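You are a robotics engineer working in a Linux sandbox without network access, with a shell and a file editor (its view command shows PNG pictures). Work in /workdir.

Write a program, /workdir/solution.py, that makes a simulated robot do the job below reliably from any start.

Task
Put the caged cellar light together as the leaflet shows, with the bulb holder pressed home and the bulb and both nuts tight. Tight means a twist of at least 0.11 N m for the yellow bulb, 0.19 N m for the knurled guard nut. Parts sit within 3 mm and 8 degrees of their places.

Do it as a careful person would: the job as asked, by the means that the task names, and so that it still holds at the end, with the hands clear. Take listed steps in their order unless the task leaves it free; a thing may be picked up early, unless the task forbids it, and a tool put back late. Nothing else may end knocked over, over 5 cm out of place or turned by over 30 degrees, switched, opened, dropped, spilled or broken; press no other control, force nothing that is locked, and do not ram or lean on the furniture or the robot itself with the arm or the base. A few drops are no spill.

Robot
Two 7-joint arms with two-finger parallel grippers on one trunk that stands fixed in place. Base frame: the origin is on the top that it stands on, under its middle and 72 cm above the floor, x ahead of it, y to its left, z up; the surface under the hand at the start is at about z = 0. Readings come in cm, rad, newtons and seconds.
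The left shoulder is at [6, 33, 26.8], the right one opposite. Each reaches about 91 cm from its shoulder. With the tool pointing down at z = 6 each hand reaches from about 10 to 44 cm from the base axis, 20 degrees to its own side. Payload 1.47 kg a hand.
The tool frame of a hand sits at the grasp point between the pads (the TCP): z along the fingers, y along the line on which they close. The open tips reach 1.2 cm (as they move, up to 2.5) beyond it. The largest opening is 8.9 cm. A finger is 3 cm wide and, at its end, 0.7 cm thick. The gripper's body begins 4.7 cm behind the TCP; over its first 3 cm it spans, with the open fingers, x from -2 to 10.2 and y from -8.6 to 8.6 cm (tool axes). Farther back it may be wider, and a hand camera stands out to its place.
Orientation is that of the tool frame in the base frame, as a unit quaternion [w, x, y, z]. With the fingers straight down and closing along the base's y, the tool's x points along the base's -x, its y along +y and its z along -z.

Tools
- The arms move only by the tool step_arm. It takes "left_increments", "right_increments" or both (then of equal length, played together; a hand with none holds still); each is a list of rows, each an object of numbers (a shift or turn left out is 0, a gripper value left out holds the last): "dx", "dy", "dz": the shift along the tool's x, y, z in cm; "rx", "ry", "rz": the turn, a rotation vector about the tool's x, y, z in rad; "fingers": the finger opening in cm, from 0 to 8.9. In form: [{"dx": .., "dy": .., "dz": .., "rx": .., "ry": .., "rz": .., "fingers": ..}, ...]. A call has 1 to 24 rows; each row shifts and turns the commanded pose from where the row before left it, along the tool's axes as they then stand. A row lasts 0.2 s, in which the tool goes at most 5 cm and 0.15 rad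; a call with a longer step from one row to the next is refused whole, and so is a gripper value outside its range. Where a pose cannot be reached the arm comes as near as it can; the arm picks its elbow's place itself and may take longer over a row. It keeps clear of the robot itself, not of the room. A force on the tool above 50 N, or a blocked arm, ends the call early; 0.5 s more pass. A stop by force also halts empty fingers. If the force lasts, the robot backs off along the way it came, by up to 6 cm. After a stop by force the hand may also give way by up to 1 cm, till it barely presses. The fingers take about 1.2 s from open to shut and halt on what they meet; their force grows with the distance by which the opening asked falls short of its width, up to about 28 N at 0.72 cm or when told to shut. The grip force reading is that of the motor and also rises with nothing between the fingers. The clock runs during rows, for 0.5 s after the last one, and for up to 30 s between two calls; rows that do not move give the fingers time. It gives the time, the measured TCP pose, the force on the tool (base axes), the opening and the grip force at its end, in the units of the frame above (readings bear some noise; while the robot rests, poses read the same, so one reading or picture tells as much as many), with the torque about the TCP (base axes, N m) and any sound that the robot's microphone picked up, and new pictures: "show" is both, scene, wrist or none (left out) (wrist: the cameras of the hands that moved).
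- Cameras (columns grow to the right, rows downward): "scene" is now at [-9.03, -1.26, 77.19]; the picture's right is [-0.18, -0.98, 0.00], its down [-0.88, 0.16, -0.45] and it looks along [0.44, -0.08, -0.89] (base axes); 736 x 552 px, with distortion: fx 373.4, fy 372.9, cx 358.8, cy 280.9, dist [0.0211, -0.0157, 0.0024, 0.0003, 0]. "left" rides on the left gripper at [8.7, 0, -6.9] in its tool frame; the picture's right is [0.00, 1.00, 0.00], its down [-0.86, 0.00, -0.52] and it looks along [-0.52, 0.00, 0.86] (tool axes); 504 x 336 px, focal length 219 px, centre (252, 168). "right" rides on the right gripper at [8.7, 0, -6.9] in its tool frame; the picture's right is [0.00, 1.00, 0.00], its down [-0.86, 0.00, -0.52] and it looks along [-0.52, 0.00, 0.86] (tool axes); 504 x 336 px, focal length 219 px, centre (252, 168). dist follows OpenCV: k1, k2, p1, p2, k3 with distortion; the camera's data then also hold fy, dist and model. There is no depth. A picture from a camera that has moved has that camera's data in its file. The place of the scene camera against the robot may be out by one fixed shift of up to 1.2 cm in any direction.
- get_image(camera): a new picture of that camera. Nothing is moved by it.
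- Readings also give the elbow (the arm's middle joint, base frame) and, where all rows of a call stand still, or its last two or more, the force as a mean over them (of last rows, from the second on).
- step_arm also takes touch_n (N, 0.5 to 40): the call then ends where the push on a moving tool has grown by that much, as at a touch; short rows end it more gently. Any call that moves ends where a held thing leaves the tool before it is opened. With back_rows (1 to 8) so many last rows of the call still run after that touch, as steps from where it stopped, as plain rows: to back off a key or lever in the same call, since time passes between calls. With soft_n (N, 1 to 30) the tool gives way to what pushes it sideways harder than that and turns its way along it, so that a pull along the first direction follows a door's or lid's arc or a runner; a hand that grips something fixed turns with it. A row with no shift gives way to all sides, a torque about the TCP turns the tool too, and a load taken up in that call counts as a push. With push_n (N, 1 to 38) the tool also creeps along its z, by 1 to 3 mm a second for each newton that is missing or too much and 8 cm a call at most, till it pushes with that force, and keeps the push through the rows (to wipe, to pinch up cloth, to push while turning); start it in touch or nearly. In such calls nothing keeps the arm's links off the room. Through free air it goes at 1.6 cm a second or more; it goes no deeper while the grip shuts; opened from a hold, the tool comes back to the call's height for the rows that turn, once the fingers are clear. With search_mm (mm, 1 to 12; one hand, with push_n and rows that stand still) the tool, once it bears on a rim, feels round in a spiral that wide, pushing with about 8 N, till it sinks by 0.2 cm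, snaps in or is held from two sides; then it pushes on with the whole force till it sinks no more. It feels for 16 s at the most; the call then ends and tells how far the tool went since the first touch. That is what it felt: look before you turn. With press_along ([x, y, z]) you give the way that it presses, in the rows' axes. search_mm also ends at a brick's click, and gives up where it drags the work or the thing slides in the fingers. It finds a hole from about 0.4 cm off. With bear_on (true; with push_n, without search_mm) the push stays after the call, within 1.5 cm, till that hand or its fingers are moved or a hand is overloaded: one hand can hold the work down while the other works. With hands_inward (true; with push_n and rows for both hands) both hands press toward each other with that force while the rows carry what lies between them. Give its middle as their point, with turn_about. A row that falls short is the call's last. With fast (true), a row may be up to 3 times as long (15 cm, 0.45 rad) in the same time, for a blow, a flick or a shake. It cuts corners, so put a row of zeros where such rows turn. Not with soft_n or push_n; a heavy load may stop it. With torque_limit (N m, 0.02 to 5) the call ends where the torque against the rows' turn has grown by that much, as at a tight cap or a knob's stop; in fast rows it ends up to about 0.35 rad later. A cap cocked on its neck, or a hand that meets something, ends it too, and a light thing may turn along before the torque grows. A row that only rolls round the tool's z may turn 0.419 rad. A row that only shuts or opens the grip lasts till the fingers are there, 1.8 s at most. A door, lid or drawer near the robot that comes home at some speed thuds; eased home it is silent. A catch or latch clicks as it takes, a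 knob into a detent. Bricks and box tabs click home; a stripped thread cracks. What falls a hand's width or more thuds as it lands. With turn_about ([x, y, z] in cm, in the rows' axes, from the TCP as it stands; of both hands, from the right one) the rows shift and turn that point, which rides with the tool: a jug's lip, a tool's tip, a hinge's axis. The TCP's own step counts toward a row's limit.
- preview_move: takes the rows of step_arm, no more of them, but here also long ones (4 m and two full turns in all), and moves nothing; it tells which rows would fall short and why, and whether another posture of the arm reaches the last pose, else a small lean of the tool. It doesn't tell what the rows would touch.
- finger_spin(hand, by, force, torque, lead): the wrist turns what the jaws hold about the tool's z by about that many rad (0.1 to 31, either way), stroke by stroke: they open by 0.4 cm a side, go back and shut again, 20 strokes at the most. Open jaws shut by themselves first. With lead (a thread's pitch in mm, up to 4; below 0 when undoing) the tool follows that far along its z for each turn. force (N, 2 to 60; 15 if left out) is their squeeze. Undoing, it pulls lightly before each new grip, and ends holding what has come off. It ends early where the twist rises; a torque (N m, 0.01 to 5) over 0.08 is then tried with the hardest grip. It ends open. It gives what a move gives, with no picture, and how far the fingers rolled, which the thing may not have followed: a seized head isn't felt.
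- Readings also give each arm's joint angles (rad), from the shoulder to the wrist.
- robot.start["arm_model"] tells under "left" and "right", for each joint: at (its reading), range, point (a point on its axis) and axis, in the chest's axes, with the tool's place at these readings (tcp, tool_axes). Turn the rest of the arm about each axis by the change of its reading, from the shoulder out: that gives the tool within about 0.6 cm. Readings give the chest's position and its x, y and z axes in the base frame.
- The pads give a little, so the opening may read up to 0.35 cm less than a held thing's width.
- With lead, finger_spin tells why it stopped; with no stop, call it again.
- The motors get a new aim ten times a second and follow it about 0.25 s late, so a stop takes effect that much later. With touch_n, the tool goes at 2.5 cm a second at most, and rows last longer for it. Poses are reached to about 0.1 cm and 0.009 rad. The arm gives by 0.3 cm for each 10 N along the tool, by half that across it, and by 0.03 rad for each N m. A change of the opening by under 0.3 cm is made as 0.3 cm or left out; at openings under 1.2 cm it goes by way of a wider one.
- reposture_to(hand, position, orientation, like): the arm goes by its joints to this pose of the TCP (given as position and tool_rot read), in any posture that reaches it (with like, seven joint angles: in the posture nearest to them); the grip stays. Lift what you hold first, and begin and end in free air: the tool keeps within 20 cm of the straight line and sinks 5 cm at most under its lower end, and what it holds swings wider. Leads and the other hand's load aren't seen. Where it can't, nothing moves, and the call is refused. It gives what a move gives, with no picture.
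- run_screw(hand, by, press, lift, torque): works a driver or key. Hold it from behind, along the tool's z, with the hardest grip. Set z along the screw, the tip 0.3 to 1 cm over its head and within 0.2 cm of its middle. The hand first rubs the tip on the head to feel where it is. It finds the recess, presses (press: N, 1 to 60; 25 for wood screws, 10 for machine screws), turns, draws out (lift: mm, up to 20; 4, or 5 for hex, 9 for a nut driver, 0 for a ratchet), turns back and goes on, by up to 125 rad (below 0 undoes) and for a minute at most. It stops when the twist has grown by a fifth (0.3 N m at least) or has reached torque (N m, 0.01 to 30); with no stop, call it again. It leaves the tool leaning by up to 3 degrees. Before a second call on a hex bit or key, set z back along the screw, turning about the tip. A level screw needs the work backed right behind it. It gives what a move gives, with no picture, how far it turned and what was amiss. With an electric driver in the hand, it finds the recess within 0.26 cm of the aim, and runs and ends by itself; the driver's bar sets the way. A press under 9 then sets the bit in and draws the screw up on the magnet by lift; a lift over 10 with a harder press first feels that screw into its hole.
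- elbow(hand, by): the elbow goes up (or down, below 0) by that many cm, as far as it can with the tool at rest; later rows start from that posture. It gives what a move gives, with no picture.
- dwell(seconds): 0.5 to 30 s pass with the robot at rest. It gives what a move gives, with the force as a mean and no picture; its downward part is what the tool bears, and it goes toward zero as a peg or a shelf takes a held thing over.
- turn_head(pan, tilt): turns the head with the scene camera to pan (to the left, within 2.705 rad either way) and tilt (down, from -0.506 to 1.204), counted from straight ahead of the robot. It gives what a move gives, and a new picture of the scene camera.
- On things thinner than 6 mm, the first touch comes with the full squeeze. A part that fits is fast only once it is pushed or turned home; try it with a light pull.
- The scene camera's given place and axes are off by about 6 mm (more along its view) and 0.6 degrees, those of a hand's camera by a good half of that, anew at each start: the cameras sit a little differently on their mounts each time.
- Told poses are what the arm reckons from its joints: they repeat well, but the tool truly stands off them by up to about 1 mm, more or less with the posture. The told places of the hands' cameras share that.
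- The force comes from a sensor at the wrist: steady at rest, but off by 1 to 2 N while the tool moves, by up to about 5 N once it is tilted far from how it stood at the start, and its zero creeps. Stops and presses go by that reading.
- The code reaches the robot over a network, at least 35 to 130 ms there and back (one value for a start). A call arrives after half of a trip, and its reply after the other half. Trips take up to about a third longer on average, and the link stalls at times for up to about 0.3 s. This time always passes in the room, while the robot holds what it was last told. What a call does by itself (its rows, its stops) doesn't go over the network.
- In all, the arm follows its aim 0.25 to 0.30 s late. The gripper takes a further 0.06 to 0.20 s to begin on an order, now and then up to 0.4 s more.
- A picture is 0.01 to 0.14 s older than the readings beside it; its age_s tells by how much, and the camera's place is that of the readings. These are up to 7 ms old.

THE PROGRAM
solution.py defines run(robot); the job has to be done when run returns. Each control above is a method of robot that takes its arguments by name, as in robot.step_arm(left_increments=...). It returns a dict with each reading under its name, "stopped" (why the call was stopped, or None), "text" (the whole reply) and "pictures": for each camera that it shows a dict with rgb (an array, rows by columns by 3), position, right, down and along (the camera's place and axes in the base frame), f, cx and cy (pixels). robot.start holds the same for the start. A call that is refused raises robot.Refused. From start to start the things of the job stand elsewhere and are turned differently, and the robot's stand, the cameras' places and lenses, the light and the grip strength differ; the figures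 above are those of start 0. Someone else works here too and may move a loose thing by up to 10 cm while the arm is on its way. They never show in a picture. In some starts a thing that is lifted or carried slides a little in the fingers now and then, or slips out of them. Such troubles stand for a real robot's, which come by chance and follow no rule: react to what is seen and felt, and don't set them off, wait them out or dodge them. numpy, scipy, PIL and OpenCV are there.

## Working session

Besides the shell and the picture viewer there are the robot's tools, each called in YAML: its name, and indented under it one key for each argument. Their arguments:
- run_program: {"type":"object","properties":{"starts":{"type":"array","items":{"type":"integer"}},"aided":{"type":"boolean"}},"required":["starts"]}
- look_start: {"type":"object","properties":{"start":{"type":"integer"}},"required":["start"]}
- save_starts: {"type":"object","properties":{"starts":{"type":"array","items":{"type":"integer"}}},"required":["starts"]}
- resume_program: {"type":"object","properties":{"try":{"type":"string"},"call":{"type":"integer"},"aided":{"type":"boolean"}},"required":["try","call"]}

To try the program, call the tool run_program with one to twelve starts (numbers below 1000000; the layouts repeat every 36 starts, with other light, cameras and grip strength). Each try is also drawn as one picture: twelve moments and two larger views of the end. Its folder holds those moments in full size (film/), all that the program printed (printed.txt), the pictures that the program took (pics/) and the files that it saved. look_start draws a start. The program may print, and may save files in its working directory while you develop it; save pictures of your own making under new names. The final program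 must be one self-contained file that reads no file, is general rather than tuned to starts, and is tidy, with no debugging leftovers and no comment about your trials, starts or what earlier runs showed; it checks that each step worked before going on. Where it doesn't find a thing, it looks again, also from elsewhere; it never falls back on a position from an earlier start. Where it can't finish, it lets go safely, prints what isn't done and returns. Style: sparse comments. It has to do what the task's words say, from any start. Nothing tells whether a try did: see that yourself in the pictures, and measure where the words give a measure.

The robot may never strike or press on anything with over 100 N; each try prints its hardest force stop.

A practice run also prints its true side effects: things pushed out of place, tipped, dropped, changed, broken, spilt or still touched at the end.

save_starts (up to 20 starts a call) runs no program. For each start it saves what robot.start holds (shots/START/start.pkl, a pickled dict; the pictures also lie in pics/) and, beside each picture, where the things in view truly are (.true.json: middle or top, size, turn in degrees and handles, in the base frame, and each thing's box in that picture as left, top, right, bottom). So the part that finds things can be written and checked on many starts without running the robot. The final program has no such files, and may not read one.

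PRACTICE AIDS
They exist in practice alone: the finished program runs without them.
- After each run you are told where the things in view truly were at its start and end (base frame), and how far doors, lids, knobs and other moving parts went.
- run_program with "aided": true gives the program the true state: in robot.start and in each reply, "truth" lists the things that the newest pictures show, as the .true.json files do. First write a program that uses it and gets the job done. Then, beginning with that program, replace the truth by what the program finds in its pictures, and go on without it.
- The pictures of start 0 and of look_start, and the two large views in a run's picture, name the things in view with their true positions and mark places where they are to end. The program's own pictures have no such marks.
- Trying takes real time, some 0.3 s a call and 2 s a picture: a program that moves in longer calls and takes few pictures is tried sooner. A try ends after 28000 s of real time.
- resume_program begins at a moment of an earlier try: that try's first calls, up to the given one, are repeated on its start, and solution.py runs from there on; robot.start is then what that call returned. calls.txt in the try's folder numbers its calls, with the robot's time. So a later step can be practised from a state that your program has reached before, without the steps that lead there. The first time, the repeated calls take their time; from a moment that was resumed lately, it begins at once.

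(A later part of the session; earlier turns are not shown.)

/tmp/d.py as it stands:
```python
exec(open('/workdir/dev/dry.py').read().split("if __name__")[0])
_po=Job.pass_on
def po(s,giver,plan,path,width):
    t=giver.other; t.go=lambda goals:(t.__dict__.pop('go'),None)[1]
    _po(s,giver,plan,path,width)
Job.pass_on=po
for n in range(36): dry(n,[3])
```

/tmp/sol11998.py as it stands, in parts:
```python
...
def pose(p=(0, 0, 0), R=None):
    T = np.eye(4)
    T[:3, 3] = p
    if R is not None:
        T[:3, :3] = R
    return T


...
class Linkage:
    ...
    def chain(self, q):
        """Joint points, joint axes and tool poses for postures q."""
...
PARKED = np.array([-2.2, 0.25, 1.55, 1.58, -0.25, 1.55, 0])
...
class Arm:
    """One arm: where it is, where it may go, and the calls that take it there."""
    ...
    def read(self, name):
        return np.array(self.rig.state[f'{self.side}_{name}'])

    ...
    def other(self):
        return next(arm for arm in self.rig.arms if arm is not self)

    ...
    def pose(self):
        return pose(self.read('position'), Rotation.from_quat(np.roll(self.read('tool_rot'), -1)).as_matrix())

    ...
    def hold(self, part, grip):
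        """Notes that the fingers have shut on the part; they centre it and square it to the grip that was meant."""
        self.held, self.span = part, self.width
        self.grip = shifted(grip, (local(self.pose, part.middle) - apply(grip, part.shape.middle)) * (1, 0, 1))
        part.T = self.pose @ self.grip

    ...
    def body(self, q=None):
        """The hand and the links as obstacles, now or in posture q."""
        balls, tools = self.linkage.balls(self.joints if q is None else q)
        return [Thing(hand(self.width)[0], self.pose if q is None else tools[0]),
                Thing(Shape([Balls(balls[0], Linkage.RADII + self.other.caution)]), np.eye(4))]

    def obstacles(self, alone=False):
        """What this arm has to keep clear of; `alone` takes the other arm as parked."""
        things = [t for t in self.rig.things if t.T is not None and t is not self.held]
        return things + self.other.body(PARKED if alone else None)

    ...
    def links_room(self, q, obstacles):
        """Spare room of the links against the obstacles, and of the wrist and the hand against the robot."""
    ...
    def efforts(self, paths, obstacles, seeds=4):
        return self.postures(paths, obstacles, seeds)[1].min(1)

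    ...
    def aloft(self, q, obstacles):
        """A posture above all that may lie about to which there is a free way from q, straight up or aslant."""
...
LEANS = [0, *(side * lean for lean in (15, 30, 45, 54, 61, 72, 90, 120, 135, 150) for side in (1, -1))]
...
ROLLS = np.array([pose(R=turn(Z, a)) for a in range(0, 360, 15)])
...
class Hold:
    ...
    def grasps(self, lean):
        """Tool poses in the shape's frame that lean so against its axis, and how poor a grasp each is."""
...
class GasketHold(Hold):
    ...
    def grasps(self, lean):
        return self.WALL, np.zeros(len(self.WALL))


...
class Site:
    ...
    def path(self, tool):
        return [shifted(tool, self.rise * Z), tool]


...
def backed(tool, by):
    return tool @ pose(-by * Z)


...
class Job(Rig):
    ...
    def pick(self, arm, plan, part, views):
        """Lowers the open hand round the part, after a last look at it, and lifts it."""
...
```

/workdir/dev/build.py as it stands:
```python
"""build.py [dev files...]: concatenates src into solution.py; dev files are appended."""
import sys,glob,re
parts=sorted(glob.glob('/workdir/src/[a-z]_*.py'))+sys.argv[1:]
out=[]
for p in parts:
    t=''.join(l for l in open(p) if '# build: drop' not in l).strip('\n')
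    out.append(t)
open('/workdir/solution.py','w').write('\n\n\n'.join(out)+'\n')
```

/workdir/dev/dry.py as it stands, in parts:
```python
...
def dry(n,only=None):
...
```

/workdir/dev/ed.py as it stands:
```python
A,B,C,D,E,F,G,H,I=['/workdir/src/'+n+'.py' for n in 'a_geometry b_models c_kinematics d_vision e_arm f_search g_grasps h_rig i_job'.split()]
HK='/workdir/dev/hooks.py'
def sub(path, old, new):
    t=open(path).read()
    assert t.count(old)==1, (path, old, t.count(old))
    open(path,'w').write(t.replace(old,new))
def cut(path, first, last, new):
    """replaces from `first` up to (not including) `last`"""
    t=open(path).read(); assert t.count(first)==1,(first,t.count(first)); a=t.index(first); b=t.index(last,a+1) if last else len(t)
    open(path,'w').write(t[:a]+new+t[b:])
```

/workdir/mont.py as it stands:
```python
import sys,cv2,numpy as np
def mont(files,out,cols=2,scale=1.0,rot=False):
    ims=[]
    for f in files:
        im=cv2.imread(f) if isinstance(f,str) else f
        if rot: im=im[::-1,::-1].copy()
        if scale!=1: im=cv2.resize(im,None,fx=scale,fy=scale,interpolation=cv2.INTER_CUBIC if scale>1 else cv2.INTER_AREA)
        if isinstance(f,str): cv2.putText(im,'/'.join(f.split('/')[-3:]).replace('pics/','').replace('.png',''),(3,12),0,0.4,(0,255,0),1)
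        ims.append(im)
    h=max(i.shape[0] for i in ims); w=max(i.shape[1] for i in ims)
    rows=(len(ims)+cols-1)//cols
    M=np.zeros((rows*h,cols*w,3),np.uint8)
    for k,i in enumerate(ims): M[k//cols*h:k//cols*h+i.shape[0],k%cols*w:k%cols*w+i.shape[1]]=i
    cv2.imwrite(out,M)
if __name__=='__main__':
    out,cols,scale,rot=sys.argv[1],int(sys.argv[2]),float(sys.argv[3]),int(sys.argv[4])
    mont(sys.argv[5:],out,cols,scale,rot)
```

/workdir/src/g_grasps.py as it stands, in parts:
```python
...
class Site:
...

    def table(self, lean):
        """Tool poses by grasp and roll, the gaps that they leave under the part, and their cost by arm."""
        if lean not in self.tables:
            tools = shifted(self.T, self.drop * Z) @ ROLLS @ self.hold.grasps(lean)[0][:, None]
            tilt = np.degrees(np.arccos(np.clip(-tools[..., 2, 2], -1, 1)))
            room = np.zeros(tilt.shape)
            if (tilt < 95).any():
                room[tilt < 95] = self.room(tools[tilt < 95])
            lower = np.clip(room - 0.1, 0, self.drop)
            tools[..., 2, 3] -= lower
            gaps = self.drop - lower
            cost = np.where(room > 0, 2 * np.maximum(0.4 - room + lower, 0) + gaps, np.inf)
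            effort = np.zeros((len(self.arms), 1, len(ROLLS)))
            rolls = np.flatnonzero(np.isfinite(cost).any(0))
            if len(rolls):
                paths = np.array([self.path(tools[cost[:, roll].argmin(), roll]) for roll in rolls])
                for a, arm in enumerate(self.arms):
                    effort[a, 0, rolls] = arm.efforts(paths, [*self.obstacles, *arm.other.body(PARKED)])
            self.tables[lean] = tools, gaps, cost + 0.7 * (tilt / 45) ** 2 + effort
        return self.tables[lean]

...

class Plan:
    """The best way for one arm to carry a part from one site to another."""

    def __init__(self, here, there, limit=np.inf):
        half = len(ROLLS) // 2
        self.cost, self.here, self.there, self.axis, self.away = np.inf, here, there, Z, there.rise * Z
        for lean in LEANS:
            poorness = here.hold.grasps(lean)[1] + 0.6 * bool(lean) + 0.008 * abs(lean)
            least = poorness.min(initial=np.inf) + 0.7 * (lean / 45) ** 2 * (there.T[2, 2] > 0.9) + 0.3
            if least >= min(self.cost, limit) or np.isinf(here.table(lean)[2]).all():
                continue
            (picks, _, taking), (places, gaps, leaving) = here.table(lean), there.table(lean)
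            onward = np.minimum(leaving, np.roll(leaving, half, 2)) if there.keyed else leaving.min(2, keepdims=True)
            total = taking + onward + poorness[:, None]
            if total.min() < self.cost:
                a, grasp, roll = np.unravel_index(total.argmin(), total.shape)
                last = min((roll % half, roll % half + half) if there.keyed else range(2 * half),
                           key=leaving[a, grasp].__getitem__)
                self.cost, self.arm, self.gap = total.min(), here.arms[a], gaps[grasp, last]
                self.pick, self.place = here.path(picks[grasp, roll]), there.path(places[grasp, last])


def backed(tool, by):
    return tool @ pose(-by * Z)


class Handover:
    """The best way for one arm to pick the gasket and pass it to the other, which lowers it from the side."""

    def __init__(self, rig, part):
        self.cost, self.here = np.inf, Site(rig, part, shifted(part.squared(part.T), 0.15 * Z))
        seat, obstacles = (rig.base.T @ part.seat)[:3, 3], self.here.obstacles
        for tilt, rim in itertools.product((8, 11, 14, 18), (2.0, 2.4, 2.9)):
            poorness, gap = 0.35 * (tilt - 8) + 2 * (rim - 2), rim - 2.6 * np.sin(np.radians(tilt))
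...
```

```bash
cd /workdir && export OMP_NUM_THREADS=1 OPENBLAS_NUM_THREADS=1; sleep 30; tail -2 /tmp/dryA.txt | cut -c1-700; grep '^0 ' /tmp/dryA.txt;  grep '^28 ' /tmp/dryA.txt; grep -h "PLAN\|TROUBLE" runs/044_start0/log.txt | cut -c1-150; cat dev/why.py | head -40
```

```text
30 ho[r0/0 c0.7 w28,35,82 5s] co[r0/0 c1.1 det1 w33,25,17 2s] bu[r38/60 c6.0 det1 w24,37,152 r120 7s] ga[w28,46,128 2s] gl[r0/0 c0.5 det3 w28,45,102 det2 5s] gu[l0/0 c1.3 w26,34,57 1s] le[r30/30 c4.5 w32,34,62 r90 9s] ri[r29/29 c4.4 w27,34,17 l90 det2 9s] t557 n327 p111 cpu41
32 ho[r0/0 c0.7 w28,35,82 5s] co[l0/0 c1.3 w33,25,7 3s] bu[r29/40 c6.8->0 det2 r17/71 c5.7 det4 w24,37,137 r120 15s] ga[det2 w28,46,131 1s] gl[r10/0 c1.0 det2*2 w28,45,102 5s] gu[l15/0 c1.4 w26,34,57 1s] le[r14/15 c3.4 w32,34,37 r90 8s] ri[l14/14 c4.2 w32,34,22 l90 9s] t627 n356 p116 cpu49
0 ho[r0/0 c0.8 w28,35,127 6s] co[r20/0 c1.6 w28,37,93 4s] bu[r20/61 c3.8 det1*3 w33,24,76 r120 8s] ga[det3 w28,46,115 2s] gl[l1/3 c3.0->0 r35/61 c3.8 det1*2 w26,36,112 23s] gu[det1*2 l0/0 c1.5 w26,34,87 1s] le[r29/30 c4.2 det1*2 w27,34,72 r90 12s] ri[l0/15 c8.8 g0.8->0*2 !left noway*4 l0/15 c9.0 g0.8->0 det2 FAILED 39s] t687 n394 p115 cpu96
28 ho[r0/0 c1.0 det1 w28,35,93 det3 6s] co[r0/0 c1.1 w28,37,96 3s] bu[l16/7 c6.6->1 det1*3 det2*2 r51/29 c3.9 w33,35,48 r120 19s] ga[det3 w28,46,91 det2 3s] gl[det1 l30/3 c7.7->0 detX(2s)*2 noroutel0(2s)*2 detX noroutel0(1s) !left noway*3 l27/29 c6.3->0 l30/26 c5.4->0 FAILED 44s] gu[l16/0 c1.3 w26,34,42 2s] le[r14/15 c2.7 det2 w27,34,116 det1 r90 10s] ri[r29/29 c5.1 w27,34,161 l90 10s] t661 n387 p114 cpu98
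PLAN bulb holder right cost 0.8 gap 0.0 tilts 0 0 final cpu 37
PLAN collar right cost 1.4 gap 0.0 tilts 20 0 final cpu 43
PLAN bulb right cost 3.8 gap 0.0 tilts 21 61 final cpu 53
TROUBLE the bulb has left the hand
PLAN bulb right cost 4.2 gap 0.0 tilts 17 72 final cpu 60
PLAN globe left cost 2.7 gap 0.0 tilts 3 15 rest [ 13.13 -18.63   3.52] tilt 93.7 yaw -90.0 cpu 86
PLAN globe right cost 3.3 gap 0.0 tilts 33 61 final cpu 100
PLAN guard left cost 1.5 gap 0.0 tilts 0 0 final cpu 109
TROUBLE the guard has left the hand
PLAN left nut right cost 4.1 gap 0.0 tilts 30 30 final cpu 125
PLAN right nut left cost 6.9 gap 0.2 tilts 2 15 rest [ 27.39 -41.54   2.38] tilt 90.0 yaw 0.0 cpu 142
PLAN right nut right cost 5.3 gap 0.0 tilts 37 54 final cpu 149
TROUBLE the right nut has left the hand
PLAN right nut right cost 5.2 gap 0.0 tilts 38 54 final cpu 159
"""why.py start:parts [n]: explains the n-th failed route of a dry run"""
import sys; N=int(sys.argv[2]) if len(sys.argv)>2 else 1; arg=sys.argv[1]; sys.argv=sys.argv[:1]
exec(open('/workdir/dev/dry.py').read().split("if __name__")[0])
_r=Arm.route; cnt=[0]
def nm(job,t):
    for k,v in vars(job).items():
        if v is t: return k
    return getattr(t,'name','mast' if t.shape is MAST else 'links' if isinstance(t.shape.bodies[0],Balls) else 'hand')
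def rt(s,goal,high):
    r=_r(s,goal,high)
    if r is None:
        cnt[0]+=1
        if cnt[0]==N:
            print('FAIL',s.side,high,s.joints,goal,s.held and s.held.name,'w',s.width,[f.name for f in traceback.extract_stack()[3:-1]]); print('other',s.other.joints,s.other.pose[:3,3])
            def al(q):
                r=s.aloft(q,s.obstacles())
                if r is None: print('no aloft'); return s.raised(q,10)
                return r
            ob=s.obstacles()+[s.rig.canopy]*high
            for tag,a,b in (('up',s.joints,al(s.joints)),('mid',al(s.joints),al(goal)),('down',al(goal),goal)):
                for q in np.linspace(a,b,3 if tag!='mid' else 9):
                    T=s.linkage.chain(q)[2]; o=ob if tag=='mid' else s.obstacles()
                    h=[hand_room(T,s.width,[t],s.load)[0] for t in o]; l=[s.links_room(q,[t])[0] for t in o]
                    print(tag,q,T[0,:3,3],'hand %.1f %s links %.1f %s self %.1f'%(min(h),nm(s.rig,o[np.argmin(h)]),min(l),nm(s.rig,o[np.argmin(l)]),s.links_room(q,[])[0]))
            sys.exit()
    return r
Arm.route=rt
dry(int(arg.split(':')[0]),[int(c) for c in arg.split(':')[1]])
```

```bash
cd /workdir && python mont.py /tmp/m.png 2 1 0 shots/0/pics/000_scene.png shots/28/pics/000_scene.png 2>&1 | tail -1; ls shots/0 shots/0/pics
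```

```text
shots/0:
pics
start.pkl

shots/0/pics:
000_left.json
000_left.png
000_left.true.json
000_right.json
000_right.png
000_right.true.json
000_scene.json
000_scene.png
000_scene.true.json
```

```bash
cd /workdir && export OMP_NUM_THREADS=1 OPENBLAS_NUM_THREADS=1; cat > dev/why2.py <<'EOF'
"""why2.py start:parts: prints where each 'no way' trouble arises"""
import sys; arg=sys.argv[1]; sys.argv=sys.argv[:1]
exec(open('/workdir/dev/dry.py').read().split("if __name__")[0])
ATTEMPTS=int(os.environ.get('ATT',3))
def nm(job,t):
    for k,v in vars(job).items():
        if v is t: return k
    return getattr(t,'name','column' if any(t is a.linkage.column for a in job.arms) else 'links' if isinstance(t.shape.bodies[0],Balls) else 'hand')
_tv=Arm.travel
def tv(s,goals):
    try: _tv(s,goals)
    except Trouble:
        print('NOWAY',s.side,len(goals),'held',s.held and s.held.name,'at',s.pose[:3,3],s.joints,[f.name for f in traceback.extract_stack()[4:-1]],'other',s.other.joints)
        for q in goals[:3]:
            T=s.linkage.chain(q)[2]; o=s.obstacles(); l=[s.links_room(q,[t])[0] for t in o]
            print('    goal',q,T[0,:3,3],'links %.1f %s self %.1f'%(min(l),nm(s.rig,o[np.argmin(l)]),s.links_room(q,[])[0]),'aloft',s.aloft(q,o) is not None,s.aloft(s.joints,o) is not None)
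        raise
Arm.travel=tv
_p2=plan_carry
def plan_carry(rig,part):
    p,f=_p2(rig,part); print('PLAN',p.arm.side,'%.1f'%p.cost,'part',part.middle,part.axis,'pick',p.pick[1][:3,3],p.pick[1][:3,2],p.pick[1][:3,0],'place',p.place[1][:3,3],p.place[1][:3,2],p.place[1][:3,0]); return p,f
dry(int(arg.split(':')[0]),[int(c) for c in arg.split(':')[1]])
EOF
(SEED=7 python dev/why2.py 0:7 > /tmp/w0.txt 2>&1 &); SEED=7 python dev/why2.py 28:234 > /tmp/w28.txt 2>&1; cut -c1-260 /tmp/w0.txt /tmp/w28.txt
```

```text
PLAN left 8.9 part [ 19.86 -22.31   1.18] [-1.   -0.06  0.02] pick [ 19.09 -22.36   2.89] [-0.02 -0.   -1.  ] [-1.   -0.06  0.02] place [ 30.47 -41.11   4.85] [-0.   -0.26 -0.97] [ 1. -0.  0.]
NOWAY left 0 held right nut at [ 19.09 -22.35   8.89] [ 1.46  0.49 -0.14  1.8   0.11  0.86 -1.82] ['set_down', 'reach'] other [-2.2   0.25  1.55  1.58 -0.25  1.55  2.2 ]
PLAN left 8.8 part [ 19.86 -22.31   1.18] [-1.   -0.06  0.02] pick [ 19.09 -22.36   2.89] [-0.02 -0.   -1.  ] [-1.   -0.06  0.02] place [ 30.47 -41.11   4.85] [-0.   -0.26 -0.97] [ 1. -0.  0.]
NOWAY left 0 held right nut at [ 19.09 -22.34   8.89] [ 1.46  0.49 -0.14  1.8   0.11  0.86 -1.82] ['set_down', 'reach'] other [-2.2   0.25  1.55  1.58 -0.25  1.55  2.17]
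PLAN left 9.6 part [ 19.86 -22.31   1.18] [-1.   -0.06  0.02] pick [ 19.09 -22.35   2.89] [-0.02 -0.   -1.  ] [-1.   -0.06  0.02] place [ 30.47 -41.11   4.85] [-0.   -0.26 -0.97] [ 1. -0.  0.]
NOWAY left 0 held right nut at [ 19.08 -22.35   8.88] [ 0.79  0.58  0.63  1.78 -0.4   0.91 -1.49] ['set_down', 'reach'] other [-2.2   0.25  1.55  1.58 -0.25  1.55 -0.24]
0 ri[l0/15 c8.9 g0.8->0 det2*4 !left noway*4 l0/15 c8.8 g0.8->0 l0/15 c9.6 g0.8->0 FAILED 38s] t153 n87 p14 cpu39
PLAN left 6.6 part [ 14.29 -24.58   2.27] [-0.95  0.31 -0.11] pick [ 17.61 -25.12   4.51] [ 0.02 -0.28 -0.96] [-0.95  0.31 -0.11] place [ 13.52 -15.12   3.2 ] [-0.14  0.   -0.99] [-0.99  0.    0.14]
PLAN right 4.1 part [  9.73 -15.12   1.78] [-0.99  0.    0.14] pick [  7.01 -15.12   3.24] [ 0.79 -0.   -0.62] [ 0.62 -0.    0.79] place [27.13 -5.88 13.91] [-0.49 -0.1  -0.87] [ 0.85  0.18 -0.5 ]
PLAN left 7.7 part [7.67 7.79 3.26] [-1.   -0.05 -0.05] pick [6.17 8.47 4.51] [ 0.07 -0.5  -0.87] [-1.   -0.05 -0.05] place [  9.73 -15.12   4.6 ] [-0.06 -0.   -1.  ] [ 1.   -0.   -0.06]
NOWAY left 1 held None at [ 9.98  3.79 34.92] [ 1.27 -0.43  0.08  2.08  0.1   1.71  0.29] ['g', 'pick', 'reach'] other [-2.2   0.25  1.55  1.58 -0.25  1.55 -1.94]
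    goal [ 1.19 -0.6   0.2   2.95 -2.65 -0.29  0.99] [ 6.17  8.47 10.51] links 0.4 table self 0.4 aloft False True
PLAN left 6.3 part [7.67 7.79 3.26] [-1.   -0.05 -0.05] pick [9.65 7.9  4.01] [-0.46 -0.03 -0.89] [-0.89 -0.05  0.46] place [  6.26 -15.29   3.93] [ 0.44  0.22 -0.87] [ 0.9  -0.13  0.43]
NOWAY left 0 held globe at [ 9.65  7.9  10.01] [ 0.91 -0.38  0.19  2.82  0.61  1.   -2.42] ['set_down', 'reach'] other [-2.2   0.25  1.55  1.58 -0.25  1.55 -1.94]
PLAN left 8.1 part [7.67 7.79 3.26] [-1.   -0.05 -0.05] pick [9.65 7.9  4.01] [-0.46 -0.03 -0.89] [-0.89 -0.05  0.46] place [  6.26 -15.12   3.95] [ 0.44 -0.   -0.9 ] [0.9  0.   0.44]
NOWAY left 0 held globe at [ 9.65  7.9  10.01] [ 0.72 -0.4   0.38  2.82  0.68  1.05 -2.47] ['set_down', 'reach'] other [-2.2   0.25  1.55  1.58 -0.25  1.55 -1.94]
28 bu[l16/7 c6.6->1 r51/29 c4.1 det2*2 w33,35,48 r120 19s] ga[det3 w28,46,91 det1 2s] gl[det1 l30/3 c7.7->0 detX(2s)*3 noroutel0(2s)*3 !left noway*4 l27/29 c6.3->0 l27/26 c8.1->0 FAILED 46s] t323 n185 p45 cpu68
```

View /tmp/m.png

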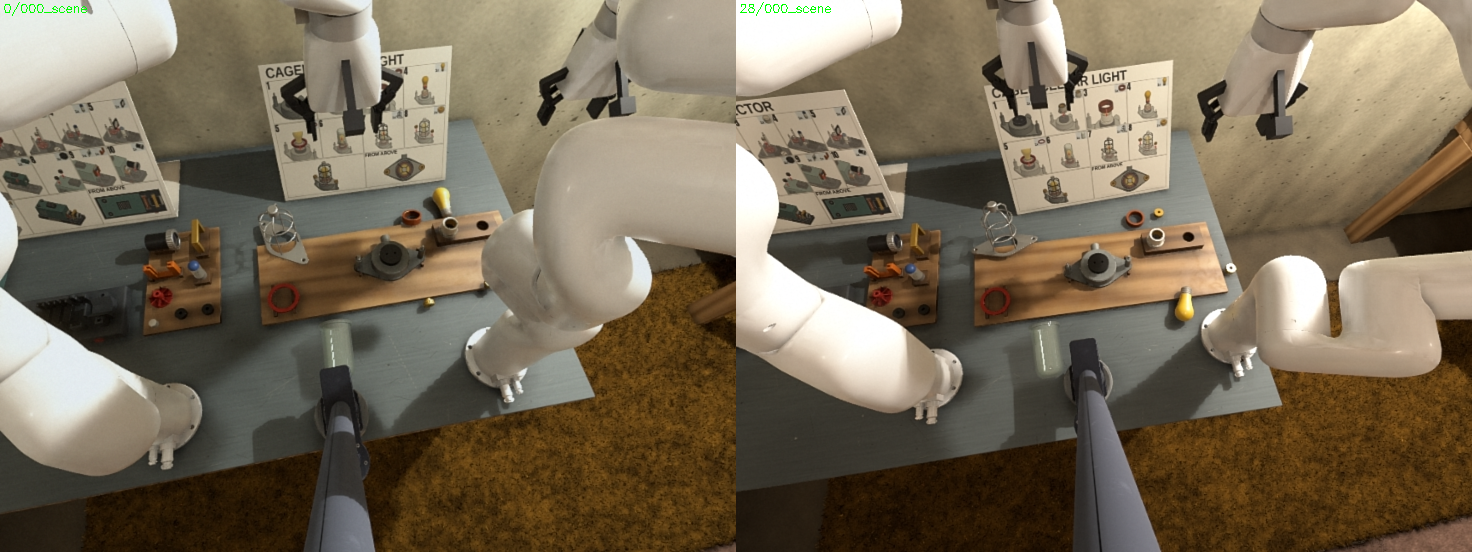

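```bash
cd /workdir && cat > /tmp/e.py <<'EOF'
exec(open('/workdir/dev/ed.py').read())
sub(G,"""            if len(rolls):
                paths = np.array([self.path(tools[cost[:, roll].argmin(), roll]) for roll in rolls])
                for a, arm in enumerate(self.arms):
                    effort[a, 0, rolls] = arm.efforts(paths, [*self.obstacles, *arm.other.body(PARKED)])
""","""            if len(rolls):
                effort[:, 0, rolls] = [self.efforts(arm, tools[cost[:, rolls].argmin(0), rolls]) for arm in self.arms]
""")
sub(G,"""    def table(self, lean):
        \"\"\"Tool poses by grasp and roll, the gaps that they leave under the part, and their cost by arm.\"\"\"
""","""    def efforts(self, arm, tools):
        return arm.efforts(np.array([self.path(tool) for tool in tools]), [*self.obstacles, *arm.other.body(PARKED)])

    def table(self, lean):
        \"\"\"Tool poses by grasp and roll, the gaps that they leave under the part, and their rough cost by arm.\"\"\"
""")
cut(G,"class Plan:","def backed(",'''class Plan:
    """The best way for one arm to carry a part from one site to another."""

    def __init__(self, here, there, limit=np.inf):
        self.cost, self.here, self.there, self.axis, self.away = np.inf, here, there, Z, there.rise * Z
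        for lean in LEANS:
            poorness = here.hold.grasps(lean)[1] + 0.6 * bool(lean) + 0.008 * abs(lean)
            least = poorness.min(initial=np.inf) + 0.7 * (lean / 45) ** 2 * (there.T[2, 2] > 0.9) + 0.3
            if least < min(self.cost, limit) and np.isfinite(here.table(lean)[2]).any():
                self.consider(lean, poorness, limit)

    def consider(self, lean, poorness, limit):
        """Takes the cheapest way with this lean that the arm can follow, if it is better than those so far."""
        here, there, half = self.here, self.there, len(ROLLS) // 2
        (picks, _, taking), (places, gaps, leaving) = here.table(lean), there.table(lean)
        while True:
            onward = np.minimum(leaving, np.roll(leaving, half, 2)) if there.keyed else leaving.min(2, keepdims=True)
            total = taking + onward + poorness[:, None]
            if total.min() >= min(self.cost, limit):
                return
            a, grasp, roll = np.unravel_index(total.argmin(), total.shape)
            last = min((roll % half, roll % half + half) if there.keyed else range(2 * half),
                       key=leaving[a, grasp].__getitem__)
            if np.isinf(here.efforts(here.arms[a], [picks[grasp, roll]])):
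                taking[a, grasp, roll] = np.inf
            elif np.isinf(there.efforts(here.arms[a], [places[grasp, last]])):
                leaving[a, grasp, last] = np.inf
            else:
                self.cost, self.arm, self.gap = total.min(), here.arms[a], gaps[grasp, last]
                self.pick, self.place = here.path(picks[grasp, roll]), there.path(places[grasp, last])


''')
EOF
python /tmp/e.py; export OMP_NUM_THREADS=1 OPENBLAS_NUM_THREADS=1; (SEED=7 ATT=6 python dev/why2.py 0:7 > /tmp/w0.txt 2>&1 &); SEED=7 ATT=6 python dev/why2.py 28:234 > /tmp/w28.txt 2>&1; cut -c1-260 /tmp/w0.txt /tmp/w28.txt
```

```text
PLAN left 9.8 part [ 19.86 -22.31   1.18] [-1.   -0.06  0.02] pick [ 19.24 -22.35   2.88] [-0.02 -0.   -1.  ] [-1.   -0.06  0.02] place [ 30.32 -41.11   4.85] [-0.   -0.26 -0.97] [ 1. -0.  0.]
PLAN right 4.2 part [ 29.67 -41.55   3.22] [1. 0. 0.] pick [ 31.34 -41.55   4.59] [-0.71 -0.   -0.71] [ 0.71  0.   -0.71] place [ 31.15 -24.21   8.63] [-0.15  0.69 -0.71] [-0.15  0.69  0.71]
0 ri[l0/15 c9.8 g0.8->0 det2 det1*2 r44/44 c4.2 w27,34,159 l75 25s] t136 n79 p18 cpu25
PLAN left 6.6 part [ 14.29 -24.58   2.27] [-0.95  0.31 -0.11] pick [ 17.61 -25.12   4.51] [ 0.02 -0.28 -0.96] [-0.95  0.31 -0.11] place [ 13.52 -15.12   3.2 ] [-0.14  0.   -0.99] [-0.99  0.    0.14]
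PLAN right 4.1 part [  9.73 -15.12   1.78] [-0.99  0.    0.14] pick [  7.01 -15.12   3.24] [ 0.79 -0.   -0.62] [ 0.62 -0.    0.79] place [27.13 -5.88 13.91] [-0.49 -0.1  -0.87] [ 0.85  0.18 -0.5 ]
PLAN left 7.7 part [7.67 7.79 3.26] [-1.   -0.05 -0.05] pick [6.17 8.47 4.51] [ 0.07 -0.5  -0.87] [-1.   -0.05 -0.05] place [  9.73 -15.12   4.6 ] [-0.06 -0.   -1.  ] [ 1.   -0.   -0.06]
NOWAY left 1 held None at [ 9.98  3.79 34.92] [ 1.27 -0.43  0.08  2.08  0.1   1.71  0.29] ['g', 'pick', 'reach'] other [-2.2   0.25  1.55  1.58 -0.25  1.55 -1.94]
    goal [ 1.19 -0.6   0.2   2.95 -2.65 -0.29  0.99] [ 6.17  8.47 10.51] links 0.4 table self 0.4 aloft False True
PLAN left 6.3 part [7.67 7.79 3.26] [-1.   -0.05 -0.05] pick [9.65 7.9  4.01] [-0.46 -0.03 -0.89] [-0.89 -0.05  0.46] place [  6.26 -15.29   3.93] [ 0.44  0.22 -0.87] [ 0.9  -0.13  0.43]
NOWAY left 0 held globe at [ 9.65  7.9  10.01] [ 0.91 -0.38  0.19  2.82  0.61  1.   -2.42] ['set_down', 'reach'] other [-2.2   0.25  1.55  1.58 -0.25  1.55 -1.94]
PLAN left 8.9 part [7.67 7.79 3.26] [-1.   -0.05 -0.05] pick [6.17 8.48 4.51] [ 0.07 -0.5  -0.87] [1.   0.05 0.05] place [  9.73 -15.12   4.6 ] [-0.06  0.   -1.  ] [-1.    0.    0.06]
PLAN right 3.8 part [  8.23 -15.12   3.16] [ 1.   -0.   -0.06] pick [ 10.   -15.12   3.52] [-0.64  0.   -0.77] [-0.77  0.    0.64] place [26.55 -6.01 12.06] [-0.79 -0.17 -0.59] [ 0.58  0.12 -0.81]
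28 bu[l16/7 c6.6->1 r51/29 c4.1 det2*2 w33,35,48 r120 21s] ga[det2*2 w28,46,91 3s] gl[det1*3 l30/3 c7.7->0 detX(2s)*3 noroutel0(2s)*3 !left noway*2 l27/29 c6.3->0 l30/3 c8.9->0 low*2 detX*2 noroutel0(1s)*2 r39/53 c3.8 det3*2 w28,45,128 61s] t397 n225 p57 cpu85
```

```bash
cd /workdir && python dev/build.py dev/hooks.py && rm -rf /tmp/src_058 && cp -r src /tmp/src_058
```

```text
(no output)
```

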